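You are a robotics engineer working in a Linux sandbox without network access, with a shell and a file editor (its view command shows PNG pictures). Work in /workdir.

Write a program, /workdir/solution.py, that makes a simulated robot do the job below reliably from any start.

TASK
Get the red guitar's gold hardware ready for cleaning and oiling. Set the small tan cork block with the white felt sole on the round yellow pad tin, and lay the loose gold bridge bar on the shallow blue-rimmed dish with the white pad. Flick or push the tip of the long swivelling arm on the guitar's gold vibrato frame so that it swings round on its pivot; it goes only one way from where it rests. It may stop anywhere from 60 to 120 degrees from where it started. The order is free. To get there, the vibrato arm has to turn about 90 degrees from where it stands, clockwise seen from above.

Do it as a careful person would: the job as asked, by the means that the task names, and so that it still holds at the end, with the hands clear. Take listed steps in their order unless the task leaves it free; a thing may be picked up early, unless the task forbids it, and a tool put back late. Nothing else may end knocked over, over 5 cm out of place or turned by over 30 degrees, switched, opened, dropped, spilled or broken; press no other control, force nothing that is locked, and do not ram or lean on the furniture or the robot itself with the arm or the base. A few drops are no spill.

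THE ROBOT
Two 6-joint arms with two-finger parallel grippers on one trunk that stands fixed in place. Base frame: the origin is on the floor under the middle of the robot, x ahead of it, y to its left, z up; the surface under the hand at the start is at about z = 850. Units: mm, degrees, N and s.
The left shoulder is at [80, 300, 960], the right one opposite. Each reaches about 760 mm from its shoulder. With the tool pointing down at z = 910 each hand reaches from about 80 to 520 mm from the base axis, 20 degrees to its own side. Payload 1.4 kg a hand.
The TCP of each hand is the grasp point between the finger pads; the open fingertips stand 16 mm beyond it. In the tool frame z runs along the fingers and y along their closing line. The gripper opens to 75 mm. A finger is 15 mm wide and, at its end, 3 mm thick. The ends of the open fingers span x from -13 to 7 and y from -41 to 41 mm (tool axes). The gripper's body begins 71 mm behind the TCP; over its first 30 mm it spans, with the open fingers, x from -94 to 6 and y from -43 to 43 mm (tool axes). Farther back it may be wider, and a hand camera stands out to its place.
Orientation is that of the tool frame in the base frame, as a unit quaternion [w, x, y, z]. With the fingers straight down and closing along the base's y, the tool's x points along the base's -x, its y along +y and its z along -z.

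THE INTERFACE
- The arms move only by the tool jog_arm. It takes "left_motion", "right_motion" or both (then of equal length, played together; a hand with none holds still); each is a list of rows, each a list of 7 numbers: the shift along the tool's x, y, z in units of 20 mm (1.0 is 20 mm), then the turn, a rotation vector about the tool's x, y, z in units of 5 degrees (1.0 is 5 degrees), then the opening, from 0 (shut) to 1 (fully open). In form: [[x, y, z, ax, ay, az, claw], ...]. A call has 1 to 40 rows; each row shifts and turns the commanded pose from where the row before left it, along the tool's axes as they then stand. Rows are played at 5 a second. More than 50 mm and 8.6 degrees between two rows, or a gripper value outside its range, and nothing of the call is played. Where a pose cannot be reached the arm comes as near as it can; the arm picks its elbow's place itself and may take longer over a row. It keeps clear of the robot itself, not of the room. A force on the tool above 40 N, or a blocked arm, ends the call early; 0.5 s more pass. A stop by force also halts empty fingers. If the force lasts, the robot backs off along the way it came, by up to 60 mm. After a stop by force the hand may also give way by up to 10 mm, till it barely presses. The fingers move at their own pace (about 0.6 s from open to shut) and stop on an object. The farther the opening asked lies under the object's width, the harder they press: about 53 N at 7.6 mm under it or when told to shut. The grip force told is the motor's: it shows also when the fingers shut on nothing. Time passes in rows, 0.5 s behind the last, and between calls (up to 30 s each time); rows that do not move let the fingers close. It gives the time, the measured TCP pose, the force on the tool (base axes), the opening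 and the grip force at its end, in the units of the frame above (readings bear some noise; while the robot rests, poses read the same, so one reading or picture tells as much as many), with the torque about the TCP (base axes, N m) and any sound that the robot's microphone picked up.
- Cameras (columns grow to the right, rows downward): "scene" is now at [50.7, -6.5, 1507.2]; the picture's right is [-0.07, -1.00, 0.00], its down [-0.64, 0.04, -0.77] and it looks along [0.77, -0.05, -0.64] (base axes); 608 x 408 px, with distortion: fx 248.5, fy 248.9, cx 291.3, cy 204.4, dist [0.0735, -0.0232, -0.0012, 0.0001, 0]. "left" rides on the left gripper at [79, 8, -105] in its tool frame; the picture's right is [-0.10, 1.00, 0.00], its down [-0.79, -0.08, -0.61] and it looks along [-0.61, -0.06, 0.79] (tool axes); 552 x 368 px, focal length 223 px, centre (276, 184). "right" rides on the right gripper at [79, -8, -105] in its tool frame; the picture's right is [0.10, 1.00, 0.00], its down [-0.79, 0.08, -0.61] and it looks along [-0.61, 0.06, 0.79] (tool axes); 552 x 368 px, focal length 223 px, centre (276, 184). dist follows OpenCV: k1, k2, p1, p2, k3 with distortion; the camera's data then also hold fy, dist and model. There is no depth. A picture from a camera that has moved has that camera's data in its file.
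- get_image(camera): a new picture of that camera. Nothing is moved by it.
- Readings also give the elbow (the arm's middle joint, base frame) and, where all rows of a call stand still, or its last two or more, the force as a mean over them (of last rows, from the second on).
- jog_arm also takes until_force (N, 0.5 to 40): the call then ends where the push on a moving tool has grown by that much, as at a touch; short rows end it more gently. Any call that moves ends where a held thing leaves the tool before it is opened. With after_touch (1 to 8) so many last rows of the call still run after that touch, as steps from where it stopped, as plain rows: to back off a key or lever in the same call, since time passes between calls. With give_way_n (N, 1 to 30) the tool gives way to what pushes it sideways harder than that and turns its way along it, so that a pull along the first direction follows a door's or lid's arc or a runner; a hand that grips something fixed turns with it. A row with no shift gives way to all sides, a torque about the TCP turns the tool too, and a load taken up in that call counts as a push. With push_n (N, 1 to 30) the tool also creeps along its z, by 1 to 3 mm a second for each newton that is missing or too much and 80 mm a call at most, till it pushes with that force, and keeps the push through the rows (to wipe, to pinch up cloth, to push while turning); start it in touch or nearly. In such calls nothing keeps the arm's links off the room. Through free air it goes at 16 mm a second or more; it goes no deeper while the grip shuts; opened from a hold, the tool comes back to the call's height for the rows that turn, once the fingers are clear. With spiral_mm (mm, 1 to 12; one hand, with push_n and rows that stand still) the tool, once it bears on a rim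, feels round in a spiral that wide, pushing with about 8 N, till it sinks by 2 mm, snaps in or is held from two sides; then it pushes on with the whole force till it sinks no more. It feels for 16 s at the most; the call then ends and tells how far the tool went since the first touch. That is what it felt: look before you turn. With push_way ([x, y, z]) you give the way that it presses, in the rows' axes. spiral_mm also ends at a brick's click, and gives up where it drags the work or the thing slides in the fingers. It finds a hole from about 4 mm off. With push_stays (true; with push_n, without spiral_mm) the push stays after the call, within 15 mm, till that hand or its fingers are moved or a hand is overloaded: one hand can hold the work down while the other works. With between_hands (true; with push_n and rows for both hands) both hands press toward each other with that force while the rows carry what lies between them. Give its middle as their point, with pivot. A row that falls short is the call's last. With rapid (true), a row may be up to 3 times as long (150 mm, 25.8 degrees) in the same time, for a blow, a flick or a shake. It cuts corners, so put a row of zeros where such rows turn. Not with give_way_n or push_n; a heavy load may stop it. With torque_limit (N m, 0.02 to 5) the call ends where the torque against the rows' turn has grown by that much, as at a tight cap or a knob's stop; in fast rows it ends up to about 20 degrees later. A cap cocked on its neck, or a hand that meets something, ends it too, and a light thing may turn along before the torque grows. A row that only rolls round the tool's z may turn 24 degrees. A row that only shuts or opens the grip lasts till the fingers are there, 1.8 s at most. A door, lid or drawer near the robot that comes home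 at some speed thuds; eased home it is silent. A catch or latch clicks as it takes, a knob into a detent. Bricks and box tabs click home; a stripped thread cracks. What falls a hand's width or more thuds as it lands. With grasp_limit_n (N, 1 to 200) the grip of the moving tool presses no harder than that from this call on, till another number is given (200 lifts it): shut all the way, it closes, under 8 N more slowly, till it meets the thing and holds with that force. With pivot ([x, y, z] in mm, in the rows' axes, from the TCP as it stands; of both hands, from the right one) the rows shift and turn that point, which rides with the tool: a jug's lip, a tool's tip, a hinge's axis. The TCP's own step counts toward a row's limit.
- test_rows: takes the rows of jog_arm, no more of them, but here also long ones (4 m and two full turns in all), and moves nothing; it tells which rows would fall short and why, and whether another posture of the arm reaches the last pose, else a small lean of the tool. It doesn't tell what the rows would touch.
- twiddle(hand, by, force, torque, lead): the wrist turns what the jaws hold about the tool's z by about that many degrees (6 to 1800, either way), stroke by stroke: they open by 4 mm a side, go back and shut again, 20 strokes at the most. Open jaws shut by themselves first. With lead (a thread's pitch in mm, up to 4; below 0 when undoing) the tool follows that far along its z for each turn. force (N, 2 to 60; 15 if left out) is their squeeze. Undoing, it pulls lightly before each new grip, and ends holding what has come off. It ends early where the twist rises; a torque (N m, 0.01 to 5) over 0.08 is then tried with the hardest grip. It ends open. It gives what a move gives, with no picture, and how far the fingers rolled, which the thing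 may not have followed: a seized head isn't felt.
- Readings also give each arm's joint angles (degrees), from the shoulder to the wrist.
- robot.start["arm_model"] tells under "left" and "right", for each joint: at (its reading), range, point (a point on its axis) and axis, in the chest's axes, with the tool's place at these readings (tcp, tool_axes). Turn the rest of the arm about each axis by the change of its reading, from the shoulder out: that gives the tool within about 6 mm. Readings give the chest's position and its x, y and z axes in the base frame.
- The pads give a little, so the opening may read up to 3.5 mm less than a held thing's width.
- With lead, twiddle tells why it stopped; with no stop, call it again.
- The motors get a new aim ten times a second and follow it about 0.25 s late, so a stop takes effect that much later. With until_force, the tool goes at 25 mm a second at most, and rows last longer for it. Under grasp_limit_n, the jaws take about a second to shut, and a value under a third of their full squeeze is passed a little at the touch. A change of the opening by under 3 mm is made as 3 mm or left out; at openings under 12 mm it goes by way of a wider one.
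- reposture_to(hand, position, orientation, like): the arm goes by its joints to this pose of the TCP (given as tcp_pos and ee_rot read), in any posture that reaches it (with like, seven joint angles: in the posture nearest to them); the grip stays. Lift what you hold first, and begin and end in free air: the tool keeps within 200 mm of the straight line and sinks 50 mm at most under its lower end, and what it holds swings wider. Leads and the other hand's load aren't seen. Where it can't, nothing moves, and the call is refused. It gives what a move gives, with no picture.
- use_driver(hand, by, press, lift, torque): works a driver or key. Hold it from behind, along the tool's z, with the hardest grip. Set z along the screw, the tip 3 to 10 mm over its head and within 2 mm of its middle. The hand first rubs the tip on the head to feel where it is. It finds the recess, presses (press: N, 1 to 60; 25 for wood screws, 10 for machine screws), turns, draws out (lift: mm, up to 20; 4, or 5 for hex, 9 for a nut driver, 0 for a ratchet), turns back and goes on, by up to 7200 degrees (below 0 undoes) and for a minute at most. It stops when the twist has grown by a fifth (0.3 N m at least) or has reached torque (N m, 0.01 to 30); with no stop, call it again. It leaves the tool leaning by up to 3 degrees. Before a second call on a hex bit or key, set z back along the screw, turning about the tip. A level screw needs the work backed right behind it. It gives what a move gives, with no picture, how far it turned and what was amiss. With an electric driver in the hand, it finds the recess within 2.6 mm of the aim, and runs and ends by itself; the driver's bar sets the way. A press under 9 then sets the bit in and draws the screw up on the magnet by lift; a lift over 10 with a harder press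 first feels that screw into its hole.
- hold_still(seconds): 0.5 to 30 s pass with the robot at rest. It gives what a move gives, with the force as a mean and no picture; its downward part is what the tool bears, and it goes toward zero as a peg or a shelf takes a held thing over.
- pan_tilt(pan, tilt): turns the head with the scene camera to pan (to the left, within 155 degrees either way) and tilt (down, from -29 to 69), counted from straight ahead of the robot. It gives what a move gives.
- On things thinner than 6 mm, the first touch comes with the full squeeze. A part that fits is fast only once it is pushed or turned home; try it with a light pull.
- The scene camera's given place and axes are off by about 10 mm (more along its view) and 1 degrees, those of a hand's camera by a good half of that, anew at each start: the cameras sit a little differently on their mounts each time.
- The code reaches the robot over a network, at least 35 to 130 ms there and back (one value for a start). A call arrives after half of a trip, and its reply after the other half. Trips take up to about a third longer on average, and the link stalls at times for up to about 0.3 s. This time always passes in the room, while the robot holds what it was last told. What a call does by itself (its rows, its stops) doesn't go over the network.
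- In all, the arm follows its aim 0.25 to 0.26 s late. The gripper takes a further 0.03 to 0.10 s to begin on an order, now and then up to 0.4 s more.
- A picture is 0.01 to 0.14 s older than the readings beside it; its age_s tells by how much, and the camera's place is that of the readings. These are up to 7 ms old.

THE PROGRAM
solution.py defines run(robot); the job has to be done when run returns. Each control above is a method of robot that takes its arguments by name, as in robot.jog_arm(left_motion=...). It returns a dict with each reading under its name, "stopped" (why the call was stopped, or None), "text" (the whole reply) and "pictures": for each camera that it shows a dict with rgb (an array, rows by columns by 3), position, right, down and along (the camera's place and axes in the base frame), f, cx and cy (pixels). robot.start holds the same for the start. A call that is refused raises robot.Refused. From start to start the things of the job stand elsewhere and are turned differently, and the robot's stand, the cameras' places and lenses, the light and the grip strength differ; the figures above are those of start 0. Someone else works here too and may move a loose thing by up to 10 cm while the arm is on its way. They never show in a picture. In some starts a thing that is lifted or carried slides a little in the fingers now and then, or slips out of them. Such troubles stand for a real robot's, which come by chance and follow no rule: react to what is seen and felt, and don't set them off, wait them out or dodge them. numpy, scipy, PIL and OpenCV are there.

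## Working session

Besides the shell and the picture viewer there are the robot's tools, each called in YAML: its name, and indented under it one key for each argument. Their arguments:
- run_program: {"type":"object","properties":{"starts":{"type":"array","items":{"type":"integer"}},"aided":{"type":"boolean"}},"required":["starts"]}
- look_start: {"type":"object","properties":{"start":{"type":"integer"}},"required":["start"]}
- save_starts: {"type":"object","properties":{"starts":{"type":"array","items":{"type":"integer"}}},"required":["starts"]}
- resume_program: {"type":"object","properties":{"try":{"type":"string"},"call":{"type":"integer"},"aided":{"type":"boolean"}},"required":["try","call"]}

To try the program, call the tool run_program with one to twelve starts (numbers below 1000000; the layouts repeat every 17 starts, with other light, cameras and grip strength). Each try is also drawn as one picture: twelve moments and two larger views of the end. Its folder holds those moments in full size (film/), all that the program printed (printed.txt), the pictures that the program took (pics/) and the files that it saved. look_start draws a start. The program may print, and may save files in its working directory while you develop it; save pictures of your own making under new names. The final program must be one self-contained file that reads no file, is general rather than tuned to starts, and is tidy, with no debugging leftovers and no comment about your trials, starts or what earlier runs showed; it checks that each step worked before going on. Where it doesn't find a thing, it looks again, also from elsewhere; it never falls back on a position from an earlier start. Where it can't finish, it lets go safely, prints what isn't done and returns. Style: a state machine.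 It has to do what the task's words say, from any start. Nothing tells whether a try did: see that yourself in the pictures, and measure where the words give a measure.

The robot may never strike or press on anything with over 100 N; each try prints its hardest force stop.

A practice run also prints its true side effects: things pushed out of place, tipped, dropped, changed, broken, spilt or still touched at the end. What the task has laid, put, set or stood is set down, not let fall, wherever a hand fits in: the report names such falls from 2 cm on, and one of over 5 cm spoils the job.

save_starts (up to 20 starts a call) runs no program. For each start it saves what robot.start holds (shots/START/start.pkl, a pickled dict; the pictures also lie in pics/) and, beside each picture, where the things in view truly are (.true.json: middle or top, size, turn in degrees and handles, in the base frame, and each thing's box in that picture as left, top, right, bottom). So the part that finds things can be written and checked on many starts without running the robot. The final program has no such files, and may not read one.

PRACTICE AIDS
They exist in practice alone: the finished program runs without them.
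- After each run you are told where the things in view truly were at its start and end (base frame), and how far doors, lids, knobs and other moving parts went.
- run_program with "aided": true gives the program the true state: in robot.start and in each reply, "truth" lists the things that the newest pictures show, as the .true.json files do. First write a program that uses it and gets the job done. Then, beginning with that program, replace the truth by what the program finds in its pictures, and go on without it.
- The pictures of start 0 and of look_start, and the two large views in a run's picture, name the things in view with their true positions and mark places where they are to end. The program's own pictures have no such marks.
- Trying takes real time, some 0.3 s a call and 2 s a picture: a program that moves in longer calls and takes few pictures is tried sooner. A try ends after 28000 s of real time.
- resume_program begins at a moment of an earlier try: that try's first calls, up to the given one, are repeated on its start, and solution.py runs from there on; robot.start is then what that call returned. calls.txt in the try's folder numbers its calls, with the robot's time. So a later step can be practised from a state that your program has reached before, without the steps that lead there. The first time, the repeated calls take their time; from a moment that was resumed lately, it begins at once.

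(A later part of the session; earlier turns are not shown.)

```bash
cd /workdir; wc -l src/*.py; cat src/60_job.py
```

```text
  147 src/10_geom.py
  150 src/15_view.py
  226 src/20_calib.py
  112 src/30_arm.py
  144 src/40_things.py
   67 src/45_vibrato.py
  146 src/50_plan.py
  381 src/60_job.py
 1373 total


# ---------------------------------------------------------------------------- the job

class State(Enum):
    """Each state is the method of Job that has its name; it returns the next state."""
    (CALIBRATE, SURVEY, SEARCH, CHOOSE, AIM, PUSH, GAUGE,
     REACH, GRASP, CARRY, PLACE, FINISH, DONE) = range(13)


BENCH = ((300.0, 625.0), (-560.0, 560.0))
GUITAR_AREA = ((600.0, 1000.0), (-450.0, 450.0))
HEAD_POSES = ((0.0, 46.0), (20.0, 50.0), (-20.0, 50.0), (0.0, 36.0))
# For the left hand: x, y, z, direction, pitch and roll. The right hand mirrors them.
PARK = (330.0, 420.0, 990.0, 20.0, 80.0, 0.0)
SWEEP = ((380.0, 260.0, 960.0, -10.0, 82.0, 0.0), (450.0, 190.0, 950.0, -20.0, 72.0, 45.0),
         (480.0, 130.0, 990.0, -28.0, 55.0, 85.0), (560.0, 170.0, 1030.0, -15.0, 35.0, 40.0),
         (500.0, 230.0, 1000.0, -5.0, 45.0, -10.0), (520.0, 110.0, 950.0, -30.0, 58.0, -30.0),
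         (410.0, 130.0, 990.0, -18.0, 62.0, -80.0))
# The least contrast of a true find, in a picture of the head and in one of a hand.
LEAST_CONTRAST = {BLOCK: (0.48, 0.35), BAR: (0.45, 0.43), TIN: (0.28, 0.24), DISH: (0.17, 0.22)}
LEAST_ON_PLACE = {BLOCK: 0.5, BAR: 0.12}    # little is needed where no lookalike can lie
LOOKALIKES = {BAR: (BLOCK, TIN), TIN: (BLOCK,)}
CENTRED = 14.0                  # how far off its place's middle a thing may end
SWING_AIM, SWING_GOOD = 82.0, (70.0, 112.0)
PUSH_HEIGHTS = (2.5, 4.5, 0.0)  # of the fingers over the tip: the next one after each miss
MOST_TRIES = 12


def station(hand, x, y, z, direction, pitch, roll):
    side = SIDE[hand]
    return aimed((x, side * y, z), side * direction, pitch, side * roll)


def around(pose, radius):
    x, y = pose[:2, 3]
    return (x - radius, x + radius), (y - radius, y + radius)


class Job:
    def __init__(self, robot):
        self.robot = robot
        self.calibration = Calibration(robot.start)
        self.arms = {hand: Arm(robot, hand, self.calibration) for hand in HANDS}
        self.things = {}                            # the pose of each kind as last seen
        self.decoys = {kind: [] for kind in KINDS}  # finds that did not bear out
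        self.overview = None                        # the newest picture of the head
        self.vibrato, self.swing = None, 0.0
        self.tries = Counter()
        self.kind = self.transfer = self.arm = None

    def run(self):
        state = State.CALIBRATE
        while state is not State.DONE:
            try:
                state = getattr(self, state.name.lower())()
            except self.robot.Refused as refusal:
                print(f"A call was refused: {refusal}")
                state = State.DONE if state is State.FINISH else State.FINISH

    # ------------------------------------------------------------------ seeing

    def look_with_head(self, pan, tilt):
        self.robot.pan_tilt(pan=pan, tilt=tilt)
        picture = self.robot.get_image(camera="scene")["pictures"]["scene"]
        return self.calibration.correct(View("scene", picture))

    def hulls(self, *kinds):
        return [apply(self.things[kind], kind.hull) for kind in kinds if kind in self.things]

    def find(self, kind, view, region, hidden=(), least_visible=0.3, strictness=1.0):
        """Look for a thing in a view and note its pose; False if it does not show there."""
        hidden = list(hidden) + self.hulls(*LOOKALIKES.get(kind, ()))
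        fit = find_thing(kind, view, region, TABLE_Z, hidden)
        for base in PLACES.values() if kind in PLACES else ():
            at, radius = self.things.get(base), base.size[0] / 2
            if at is not None and (base is PLACES[kind] or gap(fit.pose, at) < radius + 10.0):
                on_top = find_thing(kind, view, around(at, 25.0), TABLE_Z + base.size[2], hidden)
                if gap(on_top.pose, at) < radius - 5.0 and on_top.merit > 0.75 * fit.merit:
                    fit = on_top
        least_contrast = strictness * LEAST_CONTRAST[kind][view.camera in HANDS]
        if fit.contrast < least_contrast or fit.visible < least_visible:
            return False
        self.things[kind] = fit.pose
        return True

    def spot(self, kind, view, least_visible=0.3):
        """Find a thing anywhere on the bench; a decoy gets one more chance if nothing else shows."""
        if not self.find(kind, view, BENCH, (), least_visible):
            return False
        failures = sum(gap(self.things[kind], pose) < 20.0 for pose in self.decoys[kind])
        hidden = [apply(pose, kind.hull) for pose in self.decoys[kind]]
        if failures and not self.find(kind, view, BENCH, hidden, least_visible) and failures > 1:
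            del self.things[kind]
        return kind in self.things

    def spot_on_place(self, kind, view):
        """Whether a thing that was handled shows on the middle of its place; notes its pose."""
        base = PLACES.get(kind)
        if base not in self.things or not self.tries[kind]:
            return False
        at = self.things[base]
        hidden = self.hulls(*LOOKALIKES.get(kind, ()))
        fit = find_thing(kind, view, around(at, 25.0), TABLE_Z + base.size[2], hidden)
        if fit.contrast < LEAST_ON_PLACE[kind] or fit.visible < 0.8 or gap(fit.pose, at) >= CENTRED:
            return False
        self.things[kind] = fit.pose
        return True

    def stayed(self, expected, tolerance):
        """Whether the thing was seen close to a pose; keeps its frame the same way round."""
        seen = self.things[self.kind]
        if seen[:2, 0] @ expected[:2, 0] < 0:
            seen = self.things[self.kind] = seen @ turn(2, 180.0)
        step = step_between(expected, seen)
        return np.linalg.norm(step[:3]) < tolerance and abs(step[5]) < tolerance

    def in_place(self, kind):
        base = PLACES[kind]
        return (kind in self.things and base in self.things
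                and gap(self.things[kind], self.things[base]) < CENTRED)

    def free_spot(self):
        """A bare place on the bench that both hands reach."""
        xs, ys = np.meshgrid(np.arange(280.0, 560.0, 4.0), np.arange(-220.0, 220.0, 4.0))
        pixels = self.overview.project(np.dstack([xs, ys, np.full(xs.shape, TABLE_Z + 6.0)]))
        tints = self.overview.tints
        bare = sample(np.hypot(tints.red, tints.yellow), pixels) < 0.16
        room = 4.0 * cv2.distanceTransform(np.pad(bare, 1).astype(np.uint8), cv2.DIST_L2, 5)
        merit = 10.0 * np.minimum(room[1:-1, 1:-1], 60.0) - np.hypot(xs - 400.0, ys)
        return xs.flat[merit.argmax()], ys.flat[merit.argmax()], TABLE_Z

    # ------------------------------------------------------------------ moving

    def park(self, but=None):
        """Take the hands, open, out of the way and out of the head's sight."""
        for hand, arm in self.arms.items():
            if arm is not but and gap(arm.pose, station(hand, *PARK)) > 25.0:
                arm.opening = FULL_OPENING
                arm.travel(station(hand, *PARK))

    def plan(self, kind):
        """Straight to the thing's place if one hand can do that, else to where both reach."""
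        base, arms, pose = PLACES[kind], self.arms.values(), self.things[kind]
        others = [(other.size, at) for other, at in self.things.items() if other is not kind]
        return (plan_transfer(arms, kind, pose, self.things[base][:3, 3] + base.size[2] * UP, others)
                or plan_transfer(arms, kind, pose, self.free_spot(), others))

    def holding(self):
        """Whether the shut fingers stand apart by the thing's width."""
        return self.arm.opening == 0.0 and abs(self.arm.width - self.transfer.span + 1.0) < 6.0

    def let_go(self):
        """Set down what is held where it is, open the fingers and rise."""
        arm, transfer = self.arm, self.transfer
        if self.holding():
            foot = (arm.pose @ np.linalg.inv(transfer.grip))[2, 3]
            ground = transfer.goal[2, 3] if gap(arm.pose, transfer.goal) < 40.0 else TABLE_Z
            arm.settle(shift(z=ground - 1.5 - foot) @ arm.pose, 2.5, tries=2, stride=5.0)
        if arm.opening == 0.0:
            arm.grip(transfer.opening)
        foot = (arm.pose @ np.linalg.inv(transfer.grip))[2, 3]
        low = shift(z=TABLE_Z + 5.0 - foot) @ arm.pose
        arm.move(shift(z=CARRY + 10.0) @ low, hover_over(arm, low, HOVER + 10.0), stride=20.0)
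        arm.grip(FULL_OPENING)

    # ------------------------------------------------------------------ states: overview

    def calibrate(self):
        """Take pictures from varied postures of both arms and adjust everything to them."""
        calibration = self.calibration
        self.tries["calibration"] += 1
        for arm in self.arms.values():
            arm.move(shift(z=max(0.0, TRAVEL_Z - arm.pose[2, 3])) @ arm.pose)
        self.park()
        for hand, arm in self.arms.items():
            sighted = calibration.sight_fingers(
                calibration.correct(View(hand, self.robot.start["pictures"][hand], arm.width)))
            for pose in SWEEP:
                arm.travel(shift(x=30.0 * (self.tries["calibration"] - 1)) @ station(hand, *pose))
                view = arm.look()
                sighted = sighted or calibration.sight_fingers(view)
                calibration.add(calibration.correct(view))
            self.park()
        calibration.add(self.look_with_head(*HEAD_POSES[0]))
        if np.median(calibration.solve()) < 20 and self.tries["calibration"] < 2:
            return State.CALIBRATE
        return State.SURVEY

    def survey(self):
        """Find everything afresh; a place under its thing stays there unless it shows elsewhere."""
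        self.park()
        missing = list(KINDS)
        for pan, tilt in HEAD_POSES:
            view = self.overview = self.look_with_head(pan, tilt)
            if self.vibrato is None:
                fit = find_vibrato(view, GUITAR_AREA, self.swing)
                self.vibrato = fit.pose if fit.contrast > 0.22 else None
            for kind in list(missing):
                covered = any(base is kind and thing not in missing and self.in_place(thing)
                              for thing, base in PLACES.items())
                if covered:
                    self.find(kind, view, BENCH, self.hulls(kind), strictness=1.5)
                if covered or self.spot_on_place(kind, view) or self.spot(kind, view):
                    missing.remove(kind)
            if not missing and self.vibrato is not None:
                return State.CHOOSE
        for kind in missing:
            self.things.pop(kind, None)
        return State.SEARCH

    def search(self):
        """Look for what the head did not find with the hands' cameras; failing that, retry decoys."""
        self.tries["search"] += 1
        if self.tries["search"] > 3:
            return State.CHOOSE
        for (hand, arm), pose in itertools.product(self.arms.items(), SWEEP):
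            self.park(but=arm)
            arm.travel(station(hand, *pose))
            view = arm.look()
            if self.vibrato is None:
                fit = find_vibrato(view, GUITAR_AREA, self.swing)
                self.vibrato = fit.pose if fit.merit > 0.35 else None
            found = [kind in self.things or self.spot(kind, view, 0.8) for kind in KINDS]
            if all(found) and self.vibrato is not None:
                return State.CHOOSE
        doubted = [kind for kind in KINDS if kind not in self.things and self.decoys[kind]]
        for kind in doubted:
            self.decoys[kind].clear()
        return State.SURVEY if doubted else State.CHOOSE

    def choose(self):
        """Take up what is not done yet; a thing that resists three tries waits for the other."""
        if self.vibrato is not None and self.swing < SWING_GOOD[0] and self.tries["swing"] < MOST_TRIES:
            return State.AIM
        for kind in sorted(PLACES, key=lambda kind: self.tries[kind] // 3):
            if (kind in self.things and PLACES[kind] in self.things and not self.in_place(kind)
                    and self.tries[kind] < MOST_TRIES):
                self.kind = kind
                return State.REACH
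        return State.FINISH

    def finish(self):
        """Leave the hands empty and clear, and tell what is not done."""
        if self.transfer is not None and self.arm.opening == 0.0:
            self.let_go()
        self.park()
        for kind, base in PLACES.items():
            if not self.in_place(kind):
                print(f"Not done: the {kind.name} is not on the {base.name}.")
        if not SWING_GOOD[0] <= self.swing <= SWING_GOOD[1]:
            print("Not done: the vibrato arm is not seen to stand about 90 degrees round.")
        return State.DONE

    # ------------------------------------------------------------------ states: vibrato arm

    def aim(self):
        """Look at the vibrato from close by, with the hand that reaches its tip best."""
        self.tries["swing"] += 1
        arm = self.arm = min(self.arms.values(),
                             key=lambda one: push_pose(one, self.vibrato, self.swing)[1])
        self.park(but=arm)
        views, arm.opening = [], PUSH_OPENING
        for pose in vibrato_lookouts(arm.hand, self.vibrato, self.swing):
            arm.travel(pose)
            views.append(arm.look())
            self.calibration.add(views[-1])
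        self.calibration.solve()
        fit = refit_vibrato(views, self.vibrato, self.swing)
        self.vibrato = fit.pose if fit.contrast > 0.25 else None
        if self.vibrato is None or np.isinf(push_pose(arm, self.vibrato, self.swing)[1]):
            return State.SURVEY
        return State.PUSH

    def push(self):
        """Lower the fingers beside the tip and lead it along its arc, as far as they reach.

        They press a little into the tip at first, where its lever is short and the arm yields.
        """
        arm = self.arm
        vibrato = shift(z=PUSH_HEIGHTS[self.tries["miss"] % len(PUSH_HEIGHTS)]) @ self.vibrato
        beside, first_stretch = push_pose(arm, vibrato, self.swing, aside=14.0)
        arm.move(shift(z=30.0) @ beside, shift(z=-3.0) @ beside, stride=10.0)
        if arm.settle(beside @ shift(9.0), 2.0, tries=7) < 6.0:
            for swing in np.linspace(self.swing, SWING_AIM, int((SWING_AIM - self.swing) / 4.0) + 2):
                pose, stretch = push_pose(arm, vibrato, swing, aside=-4.0 * ramp(swing, 60.0, 10.0))
                if stretch > max(0.9, first_stretch + 0.1) or arm.settle(pose, 3.0, 3, 4.0) > 12.0:
                    break
        away = arm.pose @ shift(-10.0, 0.0, -6.0)
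        arm.move(away, away @ shift(z=-28.0), shift(z=30.0) @ away @ shift(z=-28.0), stride=10.0)
        return State.GAUGE

    def gauge(self):
        """Measure how far the arm has swung, from more places while that is unclear."""
        arm, views, before = self.arm, [], self.swing
        for guess in (60.0, 90.0, 20.0):
            for pose in vibrato_lookouts(arm.hand, self.vibrato, guess)[::-1]:
                arm.move(pose)
                views.append(arm.look())
            self.swing, contrast = measure_swing(views, self.vibrato)
            if contrast > 0.12:
                break
        self.tries["miss"] += self.swing < before + 8.0
        return State.SURVEY

    # ------------------------------------------------------------------ states: pick and place

    def reach(self):
        """Hover over the thing and look at it; plan anew if it is not where it was."""
        kind = self.kind
        self.tries[kind] += 1
        self.transfer, expected = self.plan(kind), self.things[kind]
        if self.transfer is not None and self.tries[kind] <= MOST_TRIES:
            arm = self.arm = self.arms[self.transfer.hand]
            self.park(but=arm)
            arm.travel(hover_over(arm, expected @ self.transfer.grip, HOVER))
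            if self.find(kind, arm.look(), around(expected, 30.0)):
                return State.GRASP if self.stayed(expected, 10.0) else State.REACH
        self.decoys[kind].append(expected)
        return State.SURVEY

    def grasp(self):
        """Look once more from just above the thing, then go down and grip it."""
        arm, kind, transfer = self.arm, self.kind, self.transfer
        expected, height = self.things[kind], kind.size[2] - kind.pinch + 10.0
        arm.settle(shift(z=height) @ expected @ transfer.grip, 3.0, stride=15.0)
        if not (self.find(kind, arm.look(), around(expected, 30.0)) and self.stayed(expected, 6.0)):
            self.let_go()
            return State.REACH
        arm.opening = transfer.opening
        if arm.settle(self.things[kind] @ transfer.grip, stride=6.0) < 6.0:
            arm.grip(0.0)
            if self.holding():
                transfer.grip = np.linalg.solve(self.things[kind], arm.pose)
                return State.CARRY
        self.decoys[kind].append(self.things[kind])
        self.let_go()
        return State.SURVEY

    def carry(self):
        """Lift the thing clear of whatever lies on the way, and carry it while it is felt."""
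        arm, transfer = self.arm, self.transfer
        ends = arm.pose, transfer.goal @ transfer.grip
        path, lift = carry_path(arm.hand, *ends, 0.0), CARRY
        for other, pose in self.things.items():
            if other is not self.kind and min(gap(pose, step) for step in path) < 100.0:
                lift = max(lift, pose[2, 3] - TABLE_Z + other.size[2] + 13.0)
        path = carry_path(arm.hand, *ends, TABLE_Z + lift + transfer.grip[2, 3])
        if arm.settle(path[0], 4.0, 2, stride=12.0) < 12.0 and self.holding():
            if arm.move(*path[1:], stride=20.0) and self.holding():
                return State.PLACE
        self.let_go()
        return State.SURVEY

    def place(self):
        """Check that the place is still there, centre the thing over it and set it down."""
        arm, kind, transfer, base = self.arm, self.kind, self.transfer, PLACES[self.kind]
        if transfer.goal[2, 3] > TABLE_Z:
            view = arm.look()
            self.things[kind] = view.tool @ np.linalg.inv(transfer.grip)
            near, wide = around(transfer.goal, 20.0), around(transfer.goal, 120.0)
            if not (self.find(base, view, near, self.hulls(kind))
                    or self.find(base, view, wide, self.hulls(kind), strictness=1.5)):
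                self.find(base, self.look_with_head(*HEAD_POSES[0]), wide)
            moved = shift(*(self.things[base] - transfer.goal)[:2, 3]) @ transfer.goal
            if gap(moved, transfer.goal) < 15.0:
                transfer.goal = moved
            elif np.isfinite(strain(arm, moved @ transfer.grip)) and self.tries[kind] < MOST_TRIES:
                self.tries[kind] += 1
                transfer.goal = moved
                return State.CARRY
            else:
                transfer.goal[2, 3] = TABLE_Z
        arm.settle(shift(z=8.0) @ transfer.goal @ transfer.grip, 3.0, 3)
        self.let_go()
        self.things[kind] = transfer.goal
        return State.SURVEY


def run(robot):
    Job(robot).run()
```

```bash
cd /workdir; cat src/50_plan.py; cat src/40_things.py
```

```text
# ---------------------------------------------------------------------------- planning

HOVER, CARRY = 55.0, 30.0       # heights over the grasp for looking and for carrying
CLEARANCE = 10.0                # between each open finger and the thing
PUSH_OPENING = 4.0              # less than lets the vibrato arm's tip in
CAMERA_FOOT = box((80, 100), (-22, 22), (-135, -105))


@dataclass
class Transfer:
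    """How one hand takes a thing and where it puts it down."""
    hand: str
    grip: np.ndarray    # the tool in the thing's frame
    span: float         # the thing's width between the fingers
    goal: np.ndarray
    cost: float

    @property
    def opening(self):
        return min(self.span + 2 * CLEARANCE, FULL_OPENING)


def grips(kind):
    """Ways to hold a thing, as (awkwardness, span, tool pose in its frame), the best first."""
    length, width, height = kind.size
    ways = [(0.0, width, 0), (0.0, width, 180)]
    if length < FULL_OPENING - 10:
        ways += [(2.0, length, 90), (2.0, length, 270)]
    found = []
    for (cost, span, facing), skew, tilt, lean in itertools.product(
            ways, (0, -8, 8), range(0, 41, 5), (0, -5, 5)):
        tool = aimed((0, 0, 0), facing + skew, 90 - tilt) @ turn(0, lean)
        lowest = apply(tool, box((-5, 7), (-span / 2, span / 2), (FINGERTIP,)))[:, 2].min()
        x, y, _ = apply(tool, (1.0, 0.0, FINGERTIP - (height - kind.pinch) / 2))
        found.append((cost + (tilt / 25) ** 2 + (lean / 3) ** 2 + (skew / 6) ** 2, span,
                      shift(-x, -y, kind.pinch - lowest) @ tool))
    return sorted(found, key=lambda entry: entry[0])


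def strain(arm, pose):
    """The cost of working at a pose and just above it; infinite beyond the arm's limits."""
    worst = 0.0
    for lift in (CARRY, 0.0):
        joints = inverse(arm.hand, shift(z=lift) @ pose)
        if joint_margin(joints) < 4.0 or joints[2] < 22.0:
            return np.inf
        worst = max(worst, (50.0 - joints[2]) / 20.0)
    return worst ** 2 if arm.margin(shift(z=CARRY) @ pose) > 2.0 else np.inf


def crowding(tool, span, others):
    """The cost of open fingers or the hand's camera meeting one of the other things."""
    inner, outer = span / 2, span / 2 + CLEARANCE + 8.0
    fingers = box((-13, -3, 7), (-outer, -inner, inner, outer), (FINGERTIP,))
    points = apply(tool, np.r_[fingers, CAMERA_FOOT])
    cost = 0.0
    for size, pose in others:
        x, y, z = np.abs(apply(np.linalg.inv(pose), points)).T
        inside = (np.hypot(x, y) < size[0] / 2 + 2 if size[0] == size[1]
                  else (x < size[0] / 2 + 2) & (y < size[1] / 2 + 2))
        cost += 4.0 * (inside & (z < size[2] + 4)).any()
    return cost


def carry_path(hand, start, end, level):
    """Tool poses at one level along which a thing stays upright between two places."""
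    def twist(pose):
        return wrap(heading(pose[:3, 1]) - 90.0 - heading(pose[:3, 3] - arm_base(hand)))

    poses = []
    for share in np.linspace(0.0, 1.0, 7):
        pose = start.copy()
        pose[:2, 3] += share * (end - start)[:2, 3]
        pose[2, 3] = level
        wanted = (1 - share) * twist(start) + share * twist(end)
        pose[:3, :3] = turn(2, wanted - twist(pose))[:3, :3] @ pose[:3, :3]
        poses.append(pose)
    return poses


def plan_transfer(arms, kind, pose, place, others):
    """The easiest way for one of the arms to bring a thing to a place, or None."""
    best = Transfer("", None, 0.0, None, np.inf)
    beside_place = [(size, at) for size, at in others if gap(at, shift(*place)) > 1.0]
    for awkwardness, span, grip in grips(kind):
        for arm in arms:
            if awkwardness >= best.cost:
                break
            pick = pose @ grip
            cost = awkwardness + strain(arm, pick)
            if cost >= best.cost:
                continue
            cost += crowding(pick, span, others)
            roll = inverse(arm.hand, pick)[5]
            for yaw in range(0, 360, 15):
                goal = upright((*place, yaw))
                total = cost + strain(arm, goal @ grip)
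                if total >= best.cost:
                    continue
                total += crowding(goal @ grip, span, beside_place)
                total += 0.2 * ((inverse(arm.hand, goal @ grip)[5] - roll) / 90.0) ** 2
                if total < best.cost and all(arm.margin(step) > 1.0 for step in carry_path(
                        arm.hand, pick, goal @ grip, pick[2, 3] + CARRY)):
                    best = Transfer(arm.hand, grip, span, goal, total)
    return best if best.hand else None


def hover_over(arm, grasp, height):
    """A pose above a grasp, tilted outward as far as the arm needs to get there."""
    outward = turn(2, heading(grasp[:3, 3] - arm_base(arm.hand)))
    for tilt in range(0, 40, 3):
        pose = shift(z=height) @ grasp
        pose[:3, :3] = (outward @ turn(1, -tilt) @ outward.T @ pose)[:3, :3]
        if arm.margin(pose) > 3.0 and inverse(arm.hand, pose)[2] > 24.0:
            break
    return pose


def push_pose(arm, vibrato, swing, aside=0.0):
    """The pose in which the fingers' edge lies against the vibrato arm's tip, or aside of it.

    The hand lies on its side, so that its camera clears the guitar. The farther away the tip
    is, the flatter the hand is held and the less it overlaps the tip. Also returns that
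    stretch, which is infinite beyond reach.
    """
    tip = arm_tip(vibrato, swing)
    outward = heading(tip - arm_base(arm.hand))
    for stretch in np.arange(0.0, 1.4, 0.02):
        overlap, pitch, hook = np.array([23.0, 26.0, 7.0]) - stretch * np.array([9.0, 14.0, 14.0])
        pose = aimed(tip, outward + hook, pitch, 90.0) @ shift(-10.0 - aside, 0.0, overlap - FINGERTIP)
        if min(inverse(arm.hand, pose)[2], arm.read_joints(pose)[2]) > 42.0 - 24.0 * stretch:
            return pose, stretch
    return pose, np.inf


def vibrato_lookouts(hand, vibrato, swing):
    """Tool poses that show the arm's whole arc from above, and its tip from close by."""
    def facing(point, back, aside, up, yaw):
        outward = heading(point - arm_base(hand))
        back += max(0.0, np.linalg.norm((point - arm_base(hand))[:2]) - back - 700.0)
        return aimed(point + apply(turn(2, outward), (-back, aside, up)), outward + yaw, 20.0, 80.0)

    return (facing(apply(vibrato @ turn(2, -50.0), (65.0, -28.0, 0.0)), 100.0, 15.0, 100.0, 8.0),
            facing(arm_tip(vibrato, swing), 30.0, -15.0, 50.0, 5.0))


# ---------------------------------------------------------------------------- finding things
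# A look takes a picture's Tints and scores each pixel from 0 to 1.

def looks_cork(t):
    return ramp(t.warmth, 0.08, 0.3) * ramp(t.hue, -0.02, 0.12) * ramp(t.hue, 0.58, 0.42)


def looks_brass(t):
    return ramp(t.warmth, 0.06, 0.18) * ramp(t.hue, -0.05, 0.1)


def looks_glaring_brass(t):
    """Brass together with the streaks of glare that touch it."""
    brass, streak = looks_brass(t), cv2.morphologyEx(t.bright, cv2.MORPH_TOPHAT, t.patch)
    glare = ramp(streak, 0.1, 0.3) * ramp(t.bright, 0.1, 0.35)
    return np.maximum(brass, glare * cv2.dilate(cv2.blur(brass, (3, 3)), t.patch))


def looks_yellow(t):
    return ramp(t.yellow - t.red, 0.2, 0.42)


def looks_blue(t):
    darker = cv2.dilate(t.bright, t.patch) - t.bright
    return ramp(t.warmth, -0.01, -0.13) * ramp(darker, 0.05, 0.4)


def looks_red(t):
    return ramp(t.red - t.yellow, 0.3, 0.7)


def disc(radius, *heights):
    angles = np.radians(np.arange(0, 360, 15))
    return np.array([(radius * np.cos(a), radius * np.sin(a), z) for z in heights for a in angles])


@dataclass(frozen=True, eq=False)
class Kind:
    """A thing's size and looks. Its frame lies under its middle, with x along its length."""
    name: str
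    size: tuple
    looks: list
    parts: list         # what shows these looks, see edge_contrast
    pinch: float = 0.0  # height of the fingertips over its foot when it is gripped

    @property
    def round(self):
        return self.size[0] == self.size[1]

    @property
    def hull(self):
        length, width, height = self.size
        if self.round:
            return disc(length / 2, 0.0, height)
        return box((-length / 2, length / 2), (-width / 2, width / 2), (0.0, height))


BLOCK = Kind("cork block", (60.0, 36.0, 28.0), [looks_cork],
             [(box((-28.5, 28.5), (-16.8, 16.8), (4.5, 24.5)), 60)], pinch=8.0)
BAR = Kind("bridge bar", (84.0, 12.0, 14.0), [looks_brass, looks_glaring_brass],
           [(box((-41.5, 41.5), (-6.0, 6.0), (0.0, 11.0)), 60)], pinch=1.5)
TIN = Kind("pad tin", (63.0, 63.0, 11.5), [looks_yellow], [(disc(28.5, 11.0), 48)])
DISH = Kind("dish", (79.0, 79.0, 11.5), [looks_blue],
            [(disc(39.5, 0.0, 11.5), 36), (disc(36.5, 11.0), -36)])
KINDS = (BLOCK, TIN, BAR, DISH)
PLACES = {BAR: DISH, BLOCK: TIN}


@dataclass
class Fit:
    pose: np.ndarray
    contrast: float     # mean over the visible outline
    visible: float      # share of the outline that shows

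    @property
    def merit(self):
        return self.contrast * self.visible ** 0.5


def upright(values):
    x, y, z, yaw = values
    return shift(x, y, z) @ turn(2, yaw)


def fit_shape(parts, scored_views, pose, steps):
    """Fit a shape to pairs of view and score, from a pose on, by steps in x, y, z and yaw."""
    def contrasts(values, width):
        moved = pose @ upright(values)
        return np.array([edge_contrast(view, score, parts, moved, width)
                         for view, score in scored_views])

    best = climb(lambda values, width: np.nansum(contrasts(values, width)), np.zeros(4), steps)
    found = contrasts(best, 1.3)
    seen = np.isfinite(found)
    return Fit(pose @ upright(best), np.nansum(found) / max(seen.sum(), 1), seen.mean(1).max())


def candidates(parts, view, score, region, foot, level, yaws, cell=2.0):
    """Likely poses of a shape whose frame is at height foot in a region, the best few first.

    The shape's plan is matched to the picture as it falls on the plane at height level.
    """
    (x0, x1), (y0, y1) = region
    half = int(max(np.linalg.norm(hull[:, :2], axis=1).max() for hull, _ in parts) / cell) + 6
    xs, ys = np.meshgrid(np.arange(x0 - half * cell, x1 + half * cell, cell),
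                         np.arange(y0 - half * cell, y1 + half * cell, cell))
    flat = np.nan_to_num(sample(score, view.project(np.dstack([xs, ys, np.full(xs.shape, level)]))))
    poses = []
    for yaw in yaws:
        plan = np.zeros((2 * half + 1, 2 * half + 1), np.float32)
        for hull, probes in parts:
            corners = (apply(turn(2, yaw), hull)[:, :2] / cell + half).round().astype(np.int32)
            cv2.fillConvexPoly(plan, cv2.convexHull(corners), float(probes > 0))
        kernel = plan - cv2.GaussianBlur(plan, (0, 0), 2.5)
        match = cv2.filter2D(flat, -1, kernel)[half:-half, half:-half].copy()
        for _ in range(6):
            row, column = np.unravel_index(match.argmax(), match.shape)
            poses.append(upright((x0 + column * cell, y0 + row * cell, foot, yaw)))
            cv2.circle(match, (int(column), int(row)), int(16 / cell), -np.inf, -1)
    return poses


def best_fit(parts, scored_views, poses, steps):
    """Refine the most promising poses and return the best fit."""
    def promise(pose):
        return sum(np.nansum(edge_contrast(*scored, parts, pose, 1.8)) for scored in scored_views)

    poses = sorted(poses, key=promise, reverse=True)[:6]
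    return max((fit_shape(parts, scored_views, pose, steps) for pose in poses),
               key=lambda fit: fit.merit)


def find_thing(kind, view, region, foot, hidden=()):
    """The best fit of a thing that stands at height foot in a region; hidden hulls are ignored."""
    yaws, steps = ((0,), (3, 3, 0, 0)) if kind.round else (range(0, 180, 10), (3, 3, 0, 4))
    fits = []
    for look in kind.looks:
        score = view.score(look)
        score[view.covered_by(hidden, 1)] = np.nan
        poses = candidates(kind.parts, view, score, region, foot, foot + 0.7 * kind.size[2], yaws)
        fits.append(best_fit(kind.parts, [(view, score)], poses, steps))
    return max(fits, key=lambda fit: fit.merit)
```

```bash
cd /workdir; ls runs/024_start99355 runs/024_start99355/pics | head -120; cat tmp/sheet2.py; cat tmp/build.py
```

```text
runs/024_start99355:
calls.txt
film
film.png
pics
printed.txt
solution.py

runs/024_start99355/pics:
000_left.json
000_left.png
000_right.json
000_right.png
000_scene.json
000_scene.png
007_left.json
007_left.png
009_left.json
009_left.png
012_left.json
012_left.png
014_left.json
014_left.png
017_left.json
017_left.png
019_left.json
019_left.png
022_left.json
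022_left.png
025_right.json
025_right.png
028_right.json
028_right.png
030_right.json
030_right.png
033_right.json
033_right.png
035_right.json
035_right.png
038_right.json
038_right.png
040_right.json
040_right.png
044_scene.json
044_scene.png
046_scene.json
046_scene.png
049_right.json
049_right.png
051_right.json
051_right.png
083_right.json
083_right.png
085_right.json
085_right.png
089_scene.json
089_scene.png
091_left.json
091_left.png
094_left.json
094_left.png
115_left.json
115_left.png
117_left.json
117_left.png
121_scene.json
121_scene.png
123_right.json
123_right.png
128_right.json
128_right.png
132_right.json
132_right.png
134_right.json
134_right.png
139_right.json
139_right.png
141_right.json
141_right.png
145_right.json
145_right.png
148_right.json
148_right.png
152_right.json
152_right.png
154_right.json
154_right.png
159_right.json
159_right.png
161_right.json
161_right.png
165_right.json
165_right.png
171_right.json
171_right.png
175_right.json
175_right.png
177_right.json
177_right.png
182_right.json
182_right.png
184_right.json
184_right.png
188_right.json
188_right.png
190_right.json
190_right.png
195_right.json
195_right.png
200_right.json
200_right.png
204_right.json
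204_right.png
207_right.json
207_right.png
212_scene.json
212_scene.png
214_right.json
214_right.png
216_right.json
import sys,glob,os
from PIL import Image,ImageDraw
d,first,last,out=sys.argv[1],int(sys.argv[2]),int(sys.argv[3]),sys.argv[4]
fs=[f for f in sorted(glob.glob(d+'/pics/*.png')) if first<=int(os.path.basename(f)[:3])<=last]
W,H=(552,368) if len(sys.argv)<6 else (414,276); n=int(sys.argv[5]) if len(sys.argv)>5 else 3
S=Image.new('RGB',(W*n,H*((len(fs)+n-1)//n)))
for i,f in enumerate(fs):
    im=Image.open(f).convert('RGB')
    if 'scene' in f: im=im.crop((130,130,480,363))
    im=im.resize((W,H),Image.LANCZOS); ImageDraw.Draw(im).text((4,4),os.path.basename(f),fill=(255,255,0))
    S.paste(im,((i%n)*W,(i//n)*H))
S.save(out)
import glob,sys
parts=sorted(glob.glob('/workdir/src/[0-9]*.py'))
src=''.join(open(p).read() for p in parts)
open('/workdir/tmp/sol.py','w').write(src)
if len(sys.argv)>1:
    for a in sys.argv[1:]:
        if a!='final': src+='\n\n'+open(f'/workdir/tmp/{a}.py').read()
    open('/workdir/solution.py','w').write(src)
```

```bash
cd /workdir; python3 tmp/sheet2.py runs/024_start99355 121 141 tmp/s1.png; python3 tmp/sheet2.py runs/024_start99355 145 190 tmp/s2.png 4; cat tmp/t_on.py | head -60; cat tmp/hook.py
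```

```text
import glob,json,os,sys
from multiprocessing import Pool
from sol import *
from PIL import Image
LAY={0:((479,-271),(476,188)),1:((501,-198),(447,292)),2:((531,-282),(453,232)),3:((507,-78),(411,177)),4:((521,-170),(522,290)),5:((381,-215),(377,145)),6:((463,-385),(473,212)),7:((526,-173),(443,230)),8:((388,-67),(438,312)),9:((393,-129),(401,241)),10:((412,-376),(502,186)),11:((427,-270),(457,222)),12:((533,-170),(443,284)),13:((526,-259),(459,144)),14:((510,-151),(361,236)),15:((458,-89),(445,413)),16:((461,-291),(495,333))}
def load(f,cam='scene'):
    j=json.load(open(f[:-4]+'.json')); j['rgb']=np.array(Image.open(f).convert('RGB'))
    if 'f' not in j: j['f']=j['fx']
    return View(cam,j)
def one(d):
    n=int(d.split('start')[1]); tin,dish=LAY[n%17]
    fs=sorted(glob.glob(d+'/pics/*_scene.png'))
    out=[]
    for f in (fs[2],fs[-1]):
        v=load(f); r=[]
        for kind,xy in ((BAR,dish),(BLOCK,tin)):
            base=PLACES[kind]
            if f==fs[2]: at=find_thing(base,v,around(shift(*xy),35),TABLE_Z).pose; LAY.setdefault('at',{})[kind]=at
            at=LAY['at'][kind]
            on=find_thing(kind,v,around(at,15),TABLE_Z+11.5)
            r.append('%.2f(%2.0f)'%(on.contrast,gap(on.pose,at)))
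        if f==fs[-1]:
            hid=[apply(LAY['at'][BAR],disc(55,0,30)),apply(LAY['at'][BLOCK],disc(45,0,45))]
            r.append('else %.2f %.2f'%(find_thing(BAR,v,BENCH,TABLE_Z,hid).contrast,find_thing(BLOCK,v,BENCH,TABLE_Z,hid).contrast))
        out.append(' '.join(r))
    return '%6d empty %s | full %s'%(n,*out)
if __name__=='__main__':
    ds=sorted(glob.glob('../runs/019_*')+glob.glob('../runs/020_*')+glob.glob('../runs/022_*')+glob.glob('../runs/012_*')+glob.glob('../runs/015_*'))
    with Pool(4) as p: print('\n'.join(p.map(one,ds)))
# ---- development hook (not part of the final program)
import pickle, time as _time, traceback
np.set_printoptions(precision=1, suppress=True, linewidth=200)
_L = dict(views=[], calls=[], states=[]); _OUT = []
def _log(*a):
    _OUT.append(' '.join(str(x) for x in a))
class _Proxy:
    def __init__(s, r): s._r = r; s.start = r.start; s.Refused = r.Refused; s.n = 0; s.t = 0; s.truth = r.start.get('truth')
    def __getattr__(s, name):
        def call(**k):
            o = getattr(s._r, name)(**k); s.n += 1; s.t = o.get('time_s', s.t); s.truth = o.get('truth', s.truth)
            _L['calls'].append((name, k, {a: b for a, b in o.items() if a not in ('pictures', 'arm_model')}))
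            if o.get('stopped') or 'out of reach' in o['text'] or 'sound' in o['text']:
                _log('  !!', s.n, ' ; '.join(l for l in o['text'].split('\n') if not l.startswith(('left_', 'right_', 'chest', 'head', 'time_s')))[:400])
            if name == 'get_image': s.last_truth = o.get('truth')
            return o
        return call
def _wrap(cls, name, after):
    f = getattr(cls, name)
    def g(self, *a, **k):
        r = f(self, *a, **k); after(self, r, *a, **k); return r
    setattr(cls, name, g)
def _p(T): return 'None' if T is None else '%s %.0f' % (T[:3, 3], heading(T[:, 0]))
def run(robot):
    R = _Proxy(robot); job = Job(R); cur = ['']
    def seen(s, v, *a, **k):
        v.state = cur[0]; v.n = R.n; v.truth = R.last_truth; v.things = {k.name: p for k, p in job.things.items()}; v.vib = job.vibrato; v.swing = job.swing
        _L['views'].append(v); _log('  view', len(_L['views']) - 1, v.camera)
    _wrap(Arm, 'look', seen); _wrap(Job, 'look_with_head', seen)
    def moved(s, r, *poses, **k):
        _log('   mv', R.n, s.hand[0], s.pose[:3, 3], 'err', (s.pose - poses[-1])[:3, 3], 'rot', step_between(poses[-1], s.pose)[3:], 'e %.0f/%.0f' % (inverse(s.hand, s.pose)[2], inverse(s.hand, read_pose(s.reply, s.hand))[2]), 'F', np.array(s.reply[s.hand + '_force']), 'w', s.width)
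    _wrap(Arm, 'move', moved)
    _wrap(Arm, 'settle', lambda s, r, pose, *a, **k: _log('  settle', (s.pose - pose)[:3, 3]))
    _wrap(Arm, 'grip', lambda s, r, o, **k: _log('  grip', o, '->', s.width, s.reply[s.hand + '_grip_force'], s.pose[:3, 3]))
    _wrap(Calibration, 'solve', lambda s, r: _log('  solve', r.astype(int), *['\n      %s %s' % (c[0], s.errors[c]) for c in s.CAMERAS]))
    _wrap(Calibration, 'sight_fingers', lambda s, r, v: _log('  fingers', v.camera, r, s.errors[v.camera][13:16]))
    _wrap(Job, 'plan', lambda s, r, k: _log('  plan', k.name, r and (r.hand, round(r.cost, 1), r.span, 'tilt %.0f' % np.degrees(np.arccos(-r.grip[2, 2])), _p(r.goal))))
    G = globals()
    def wrapf(name, after):
        f = G[name]
        def g(*a, **k):
            r = f(*a, **k); after(r, *a, **k); return r
        G[name] = g
    wrapf('find_thing', lambda r, k, *a, **kw: _log('  find', k.name, _p(r.pose), 'c %.2f v %.2f' % (r.contrast, r.visible)))
    wrapf('find_vibrato', lambda r, *a, **kw: _log('  findvib', _p(r.pose), 'c %.2f' % r.contrast))
    wrapf('refit_vibrato', lambda r, *a, **kw: _log('  refit', _p(r.pose), 'c %.2f v %.2f' % (r.contrast, r.visible)))
    wrapf('measure_swing', lambda r, *a, **kw: _log('  measure %.0f c %.2f' % r))
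    for st in State:
        if st is State.DONE: continue
        def mk(st, f):
            def g():
                cur[0] = st.name; _log(st.name, 'call', R.n, 't', R.t, 'cpu %.0f' % _time.process_time()); _L['states'].append(st.name); r = f()
                if st.name in ('AIM', 'GAUGE'): _log('  vib', _p(job.vibrato), 'swing %.1f' % job.swing, [x['now'] for x in R.last_truth or [] if x['name'] == 'vibrato arm'])
                return r
            return g
        setattr(job, st.name.lower(), mk(st, getattr(job, st.name.lower())))
    try: job.run()
    except Exception: _log(traceback.format_exc()); print(traceback.format_exc()[-600:])
    finally:
        _log('END', {k.name: _p(p) for k, p in job.things.items()})
        open('log.txt', 'w').write('\n'.join(_OUT))
        _L['views'] = [{k: x for k, x in v.__dict__.items() if k != 'tints'} for v in _L['views']]
        _L['start'] = {k: x for k, x in robot.start.items()}; _L['errors'] = job.calibration.errors
        pickle.dump(_L, open('log.pkl', 'wb'))
        print(''.join(s[:2].capitalize() for s in _L['states']), 't', R.t, 'swing %.0f' % job.swing)
```

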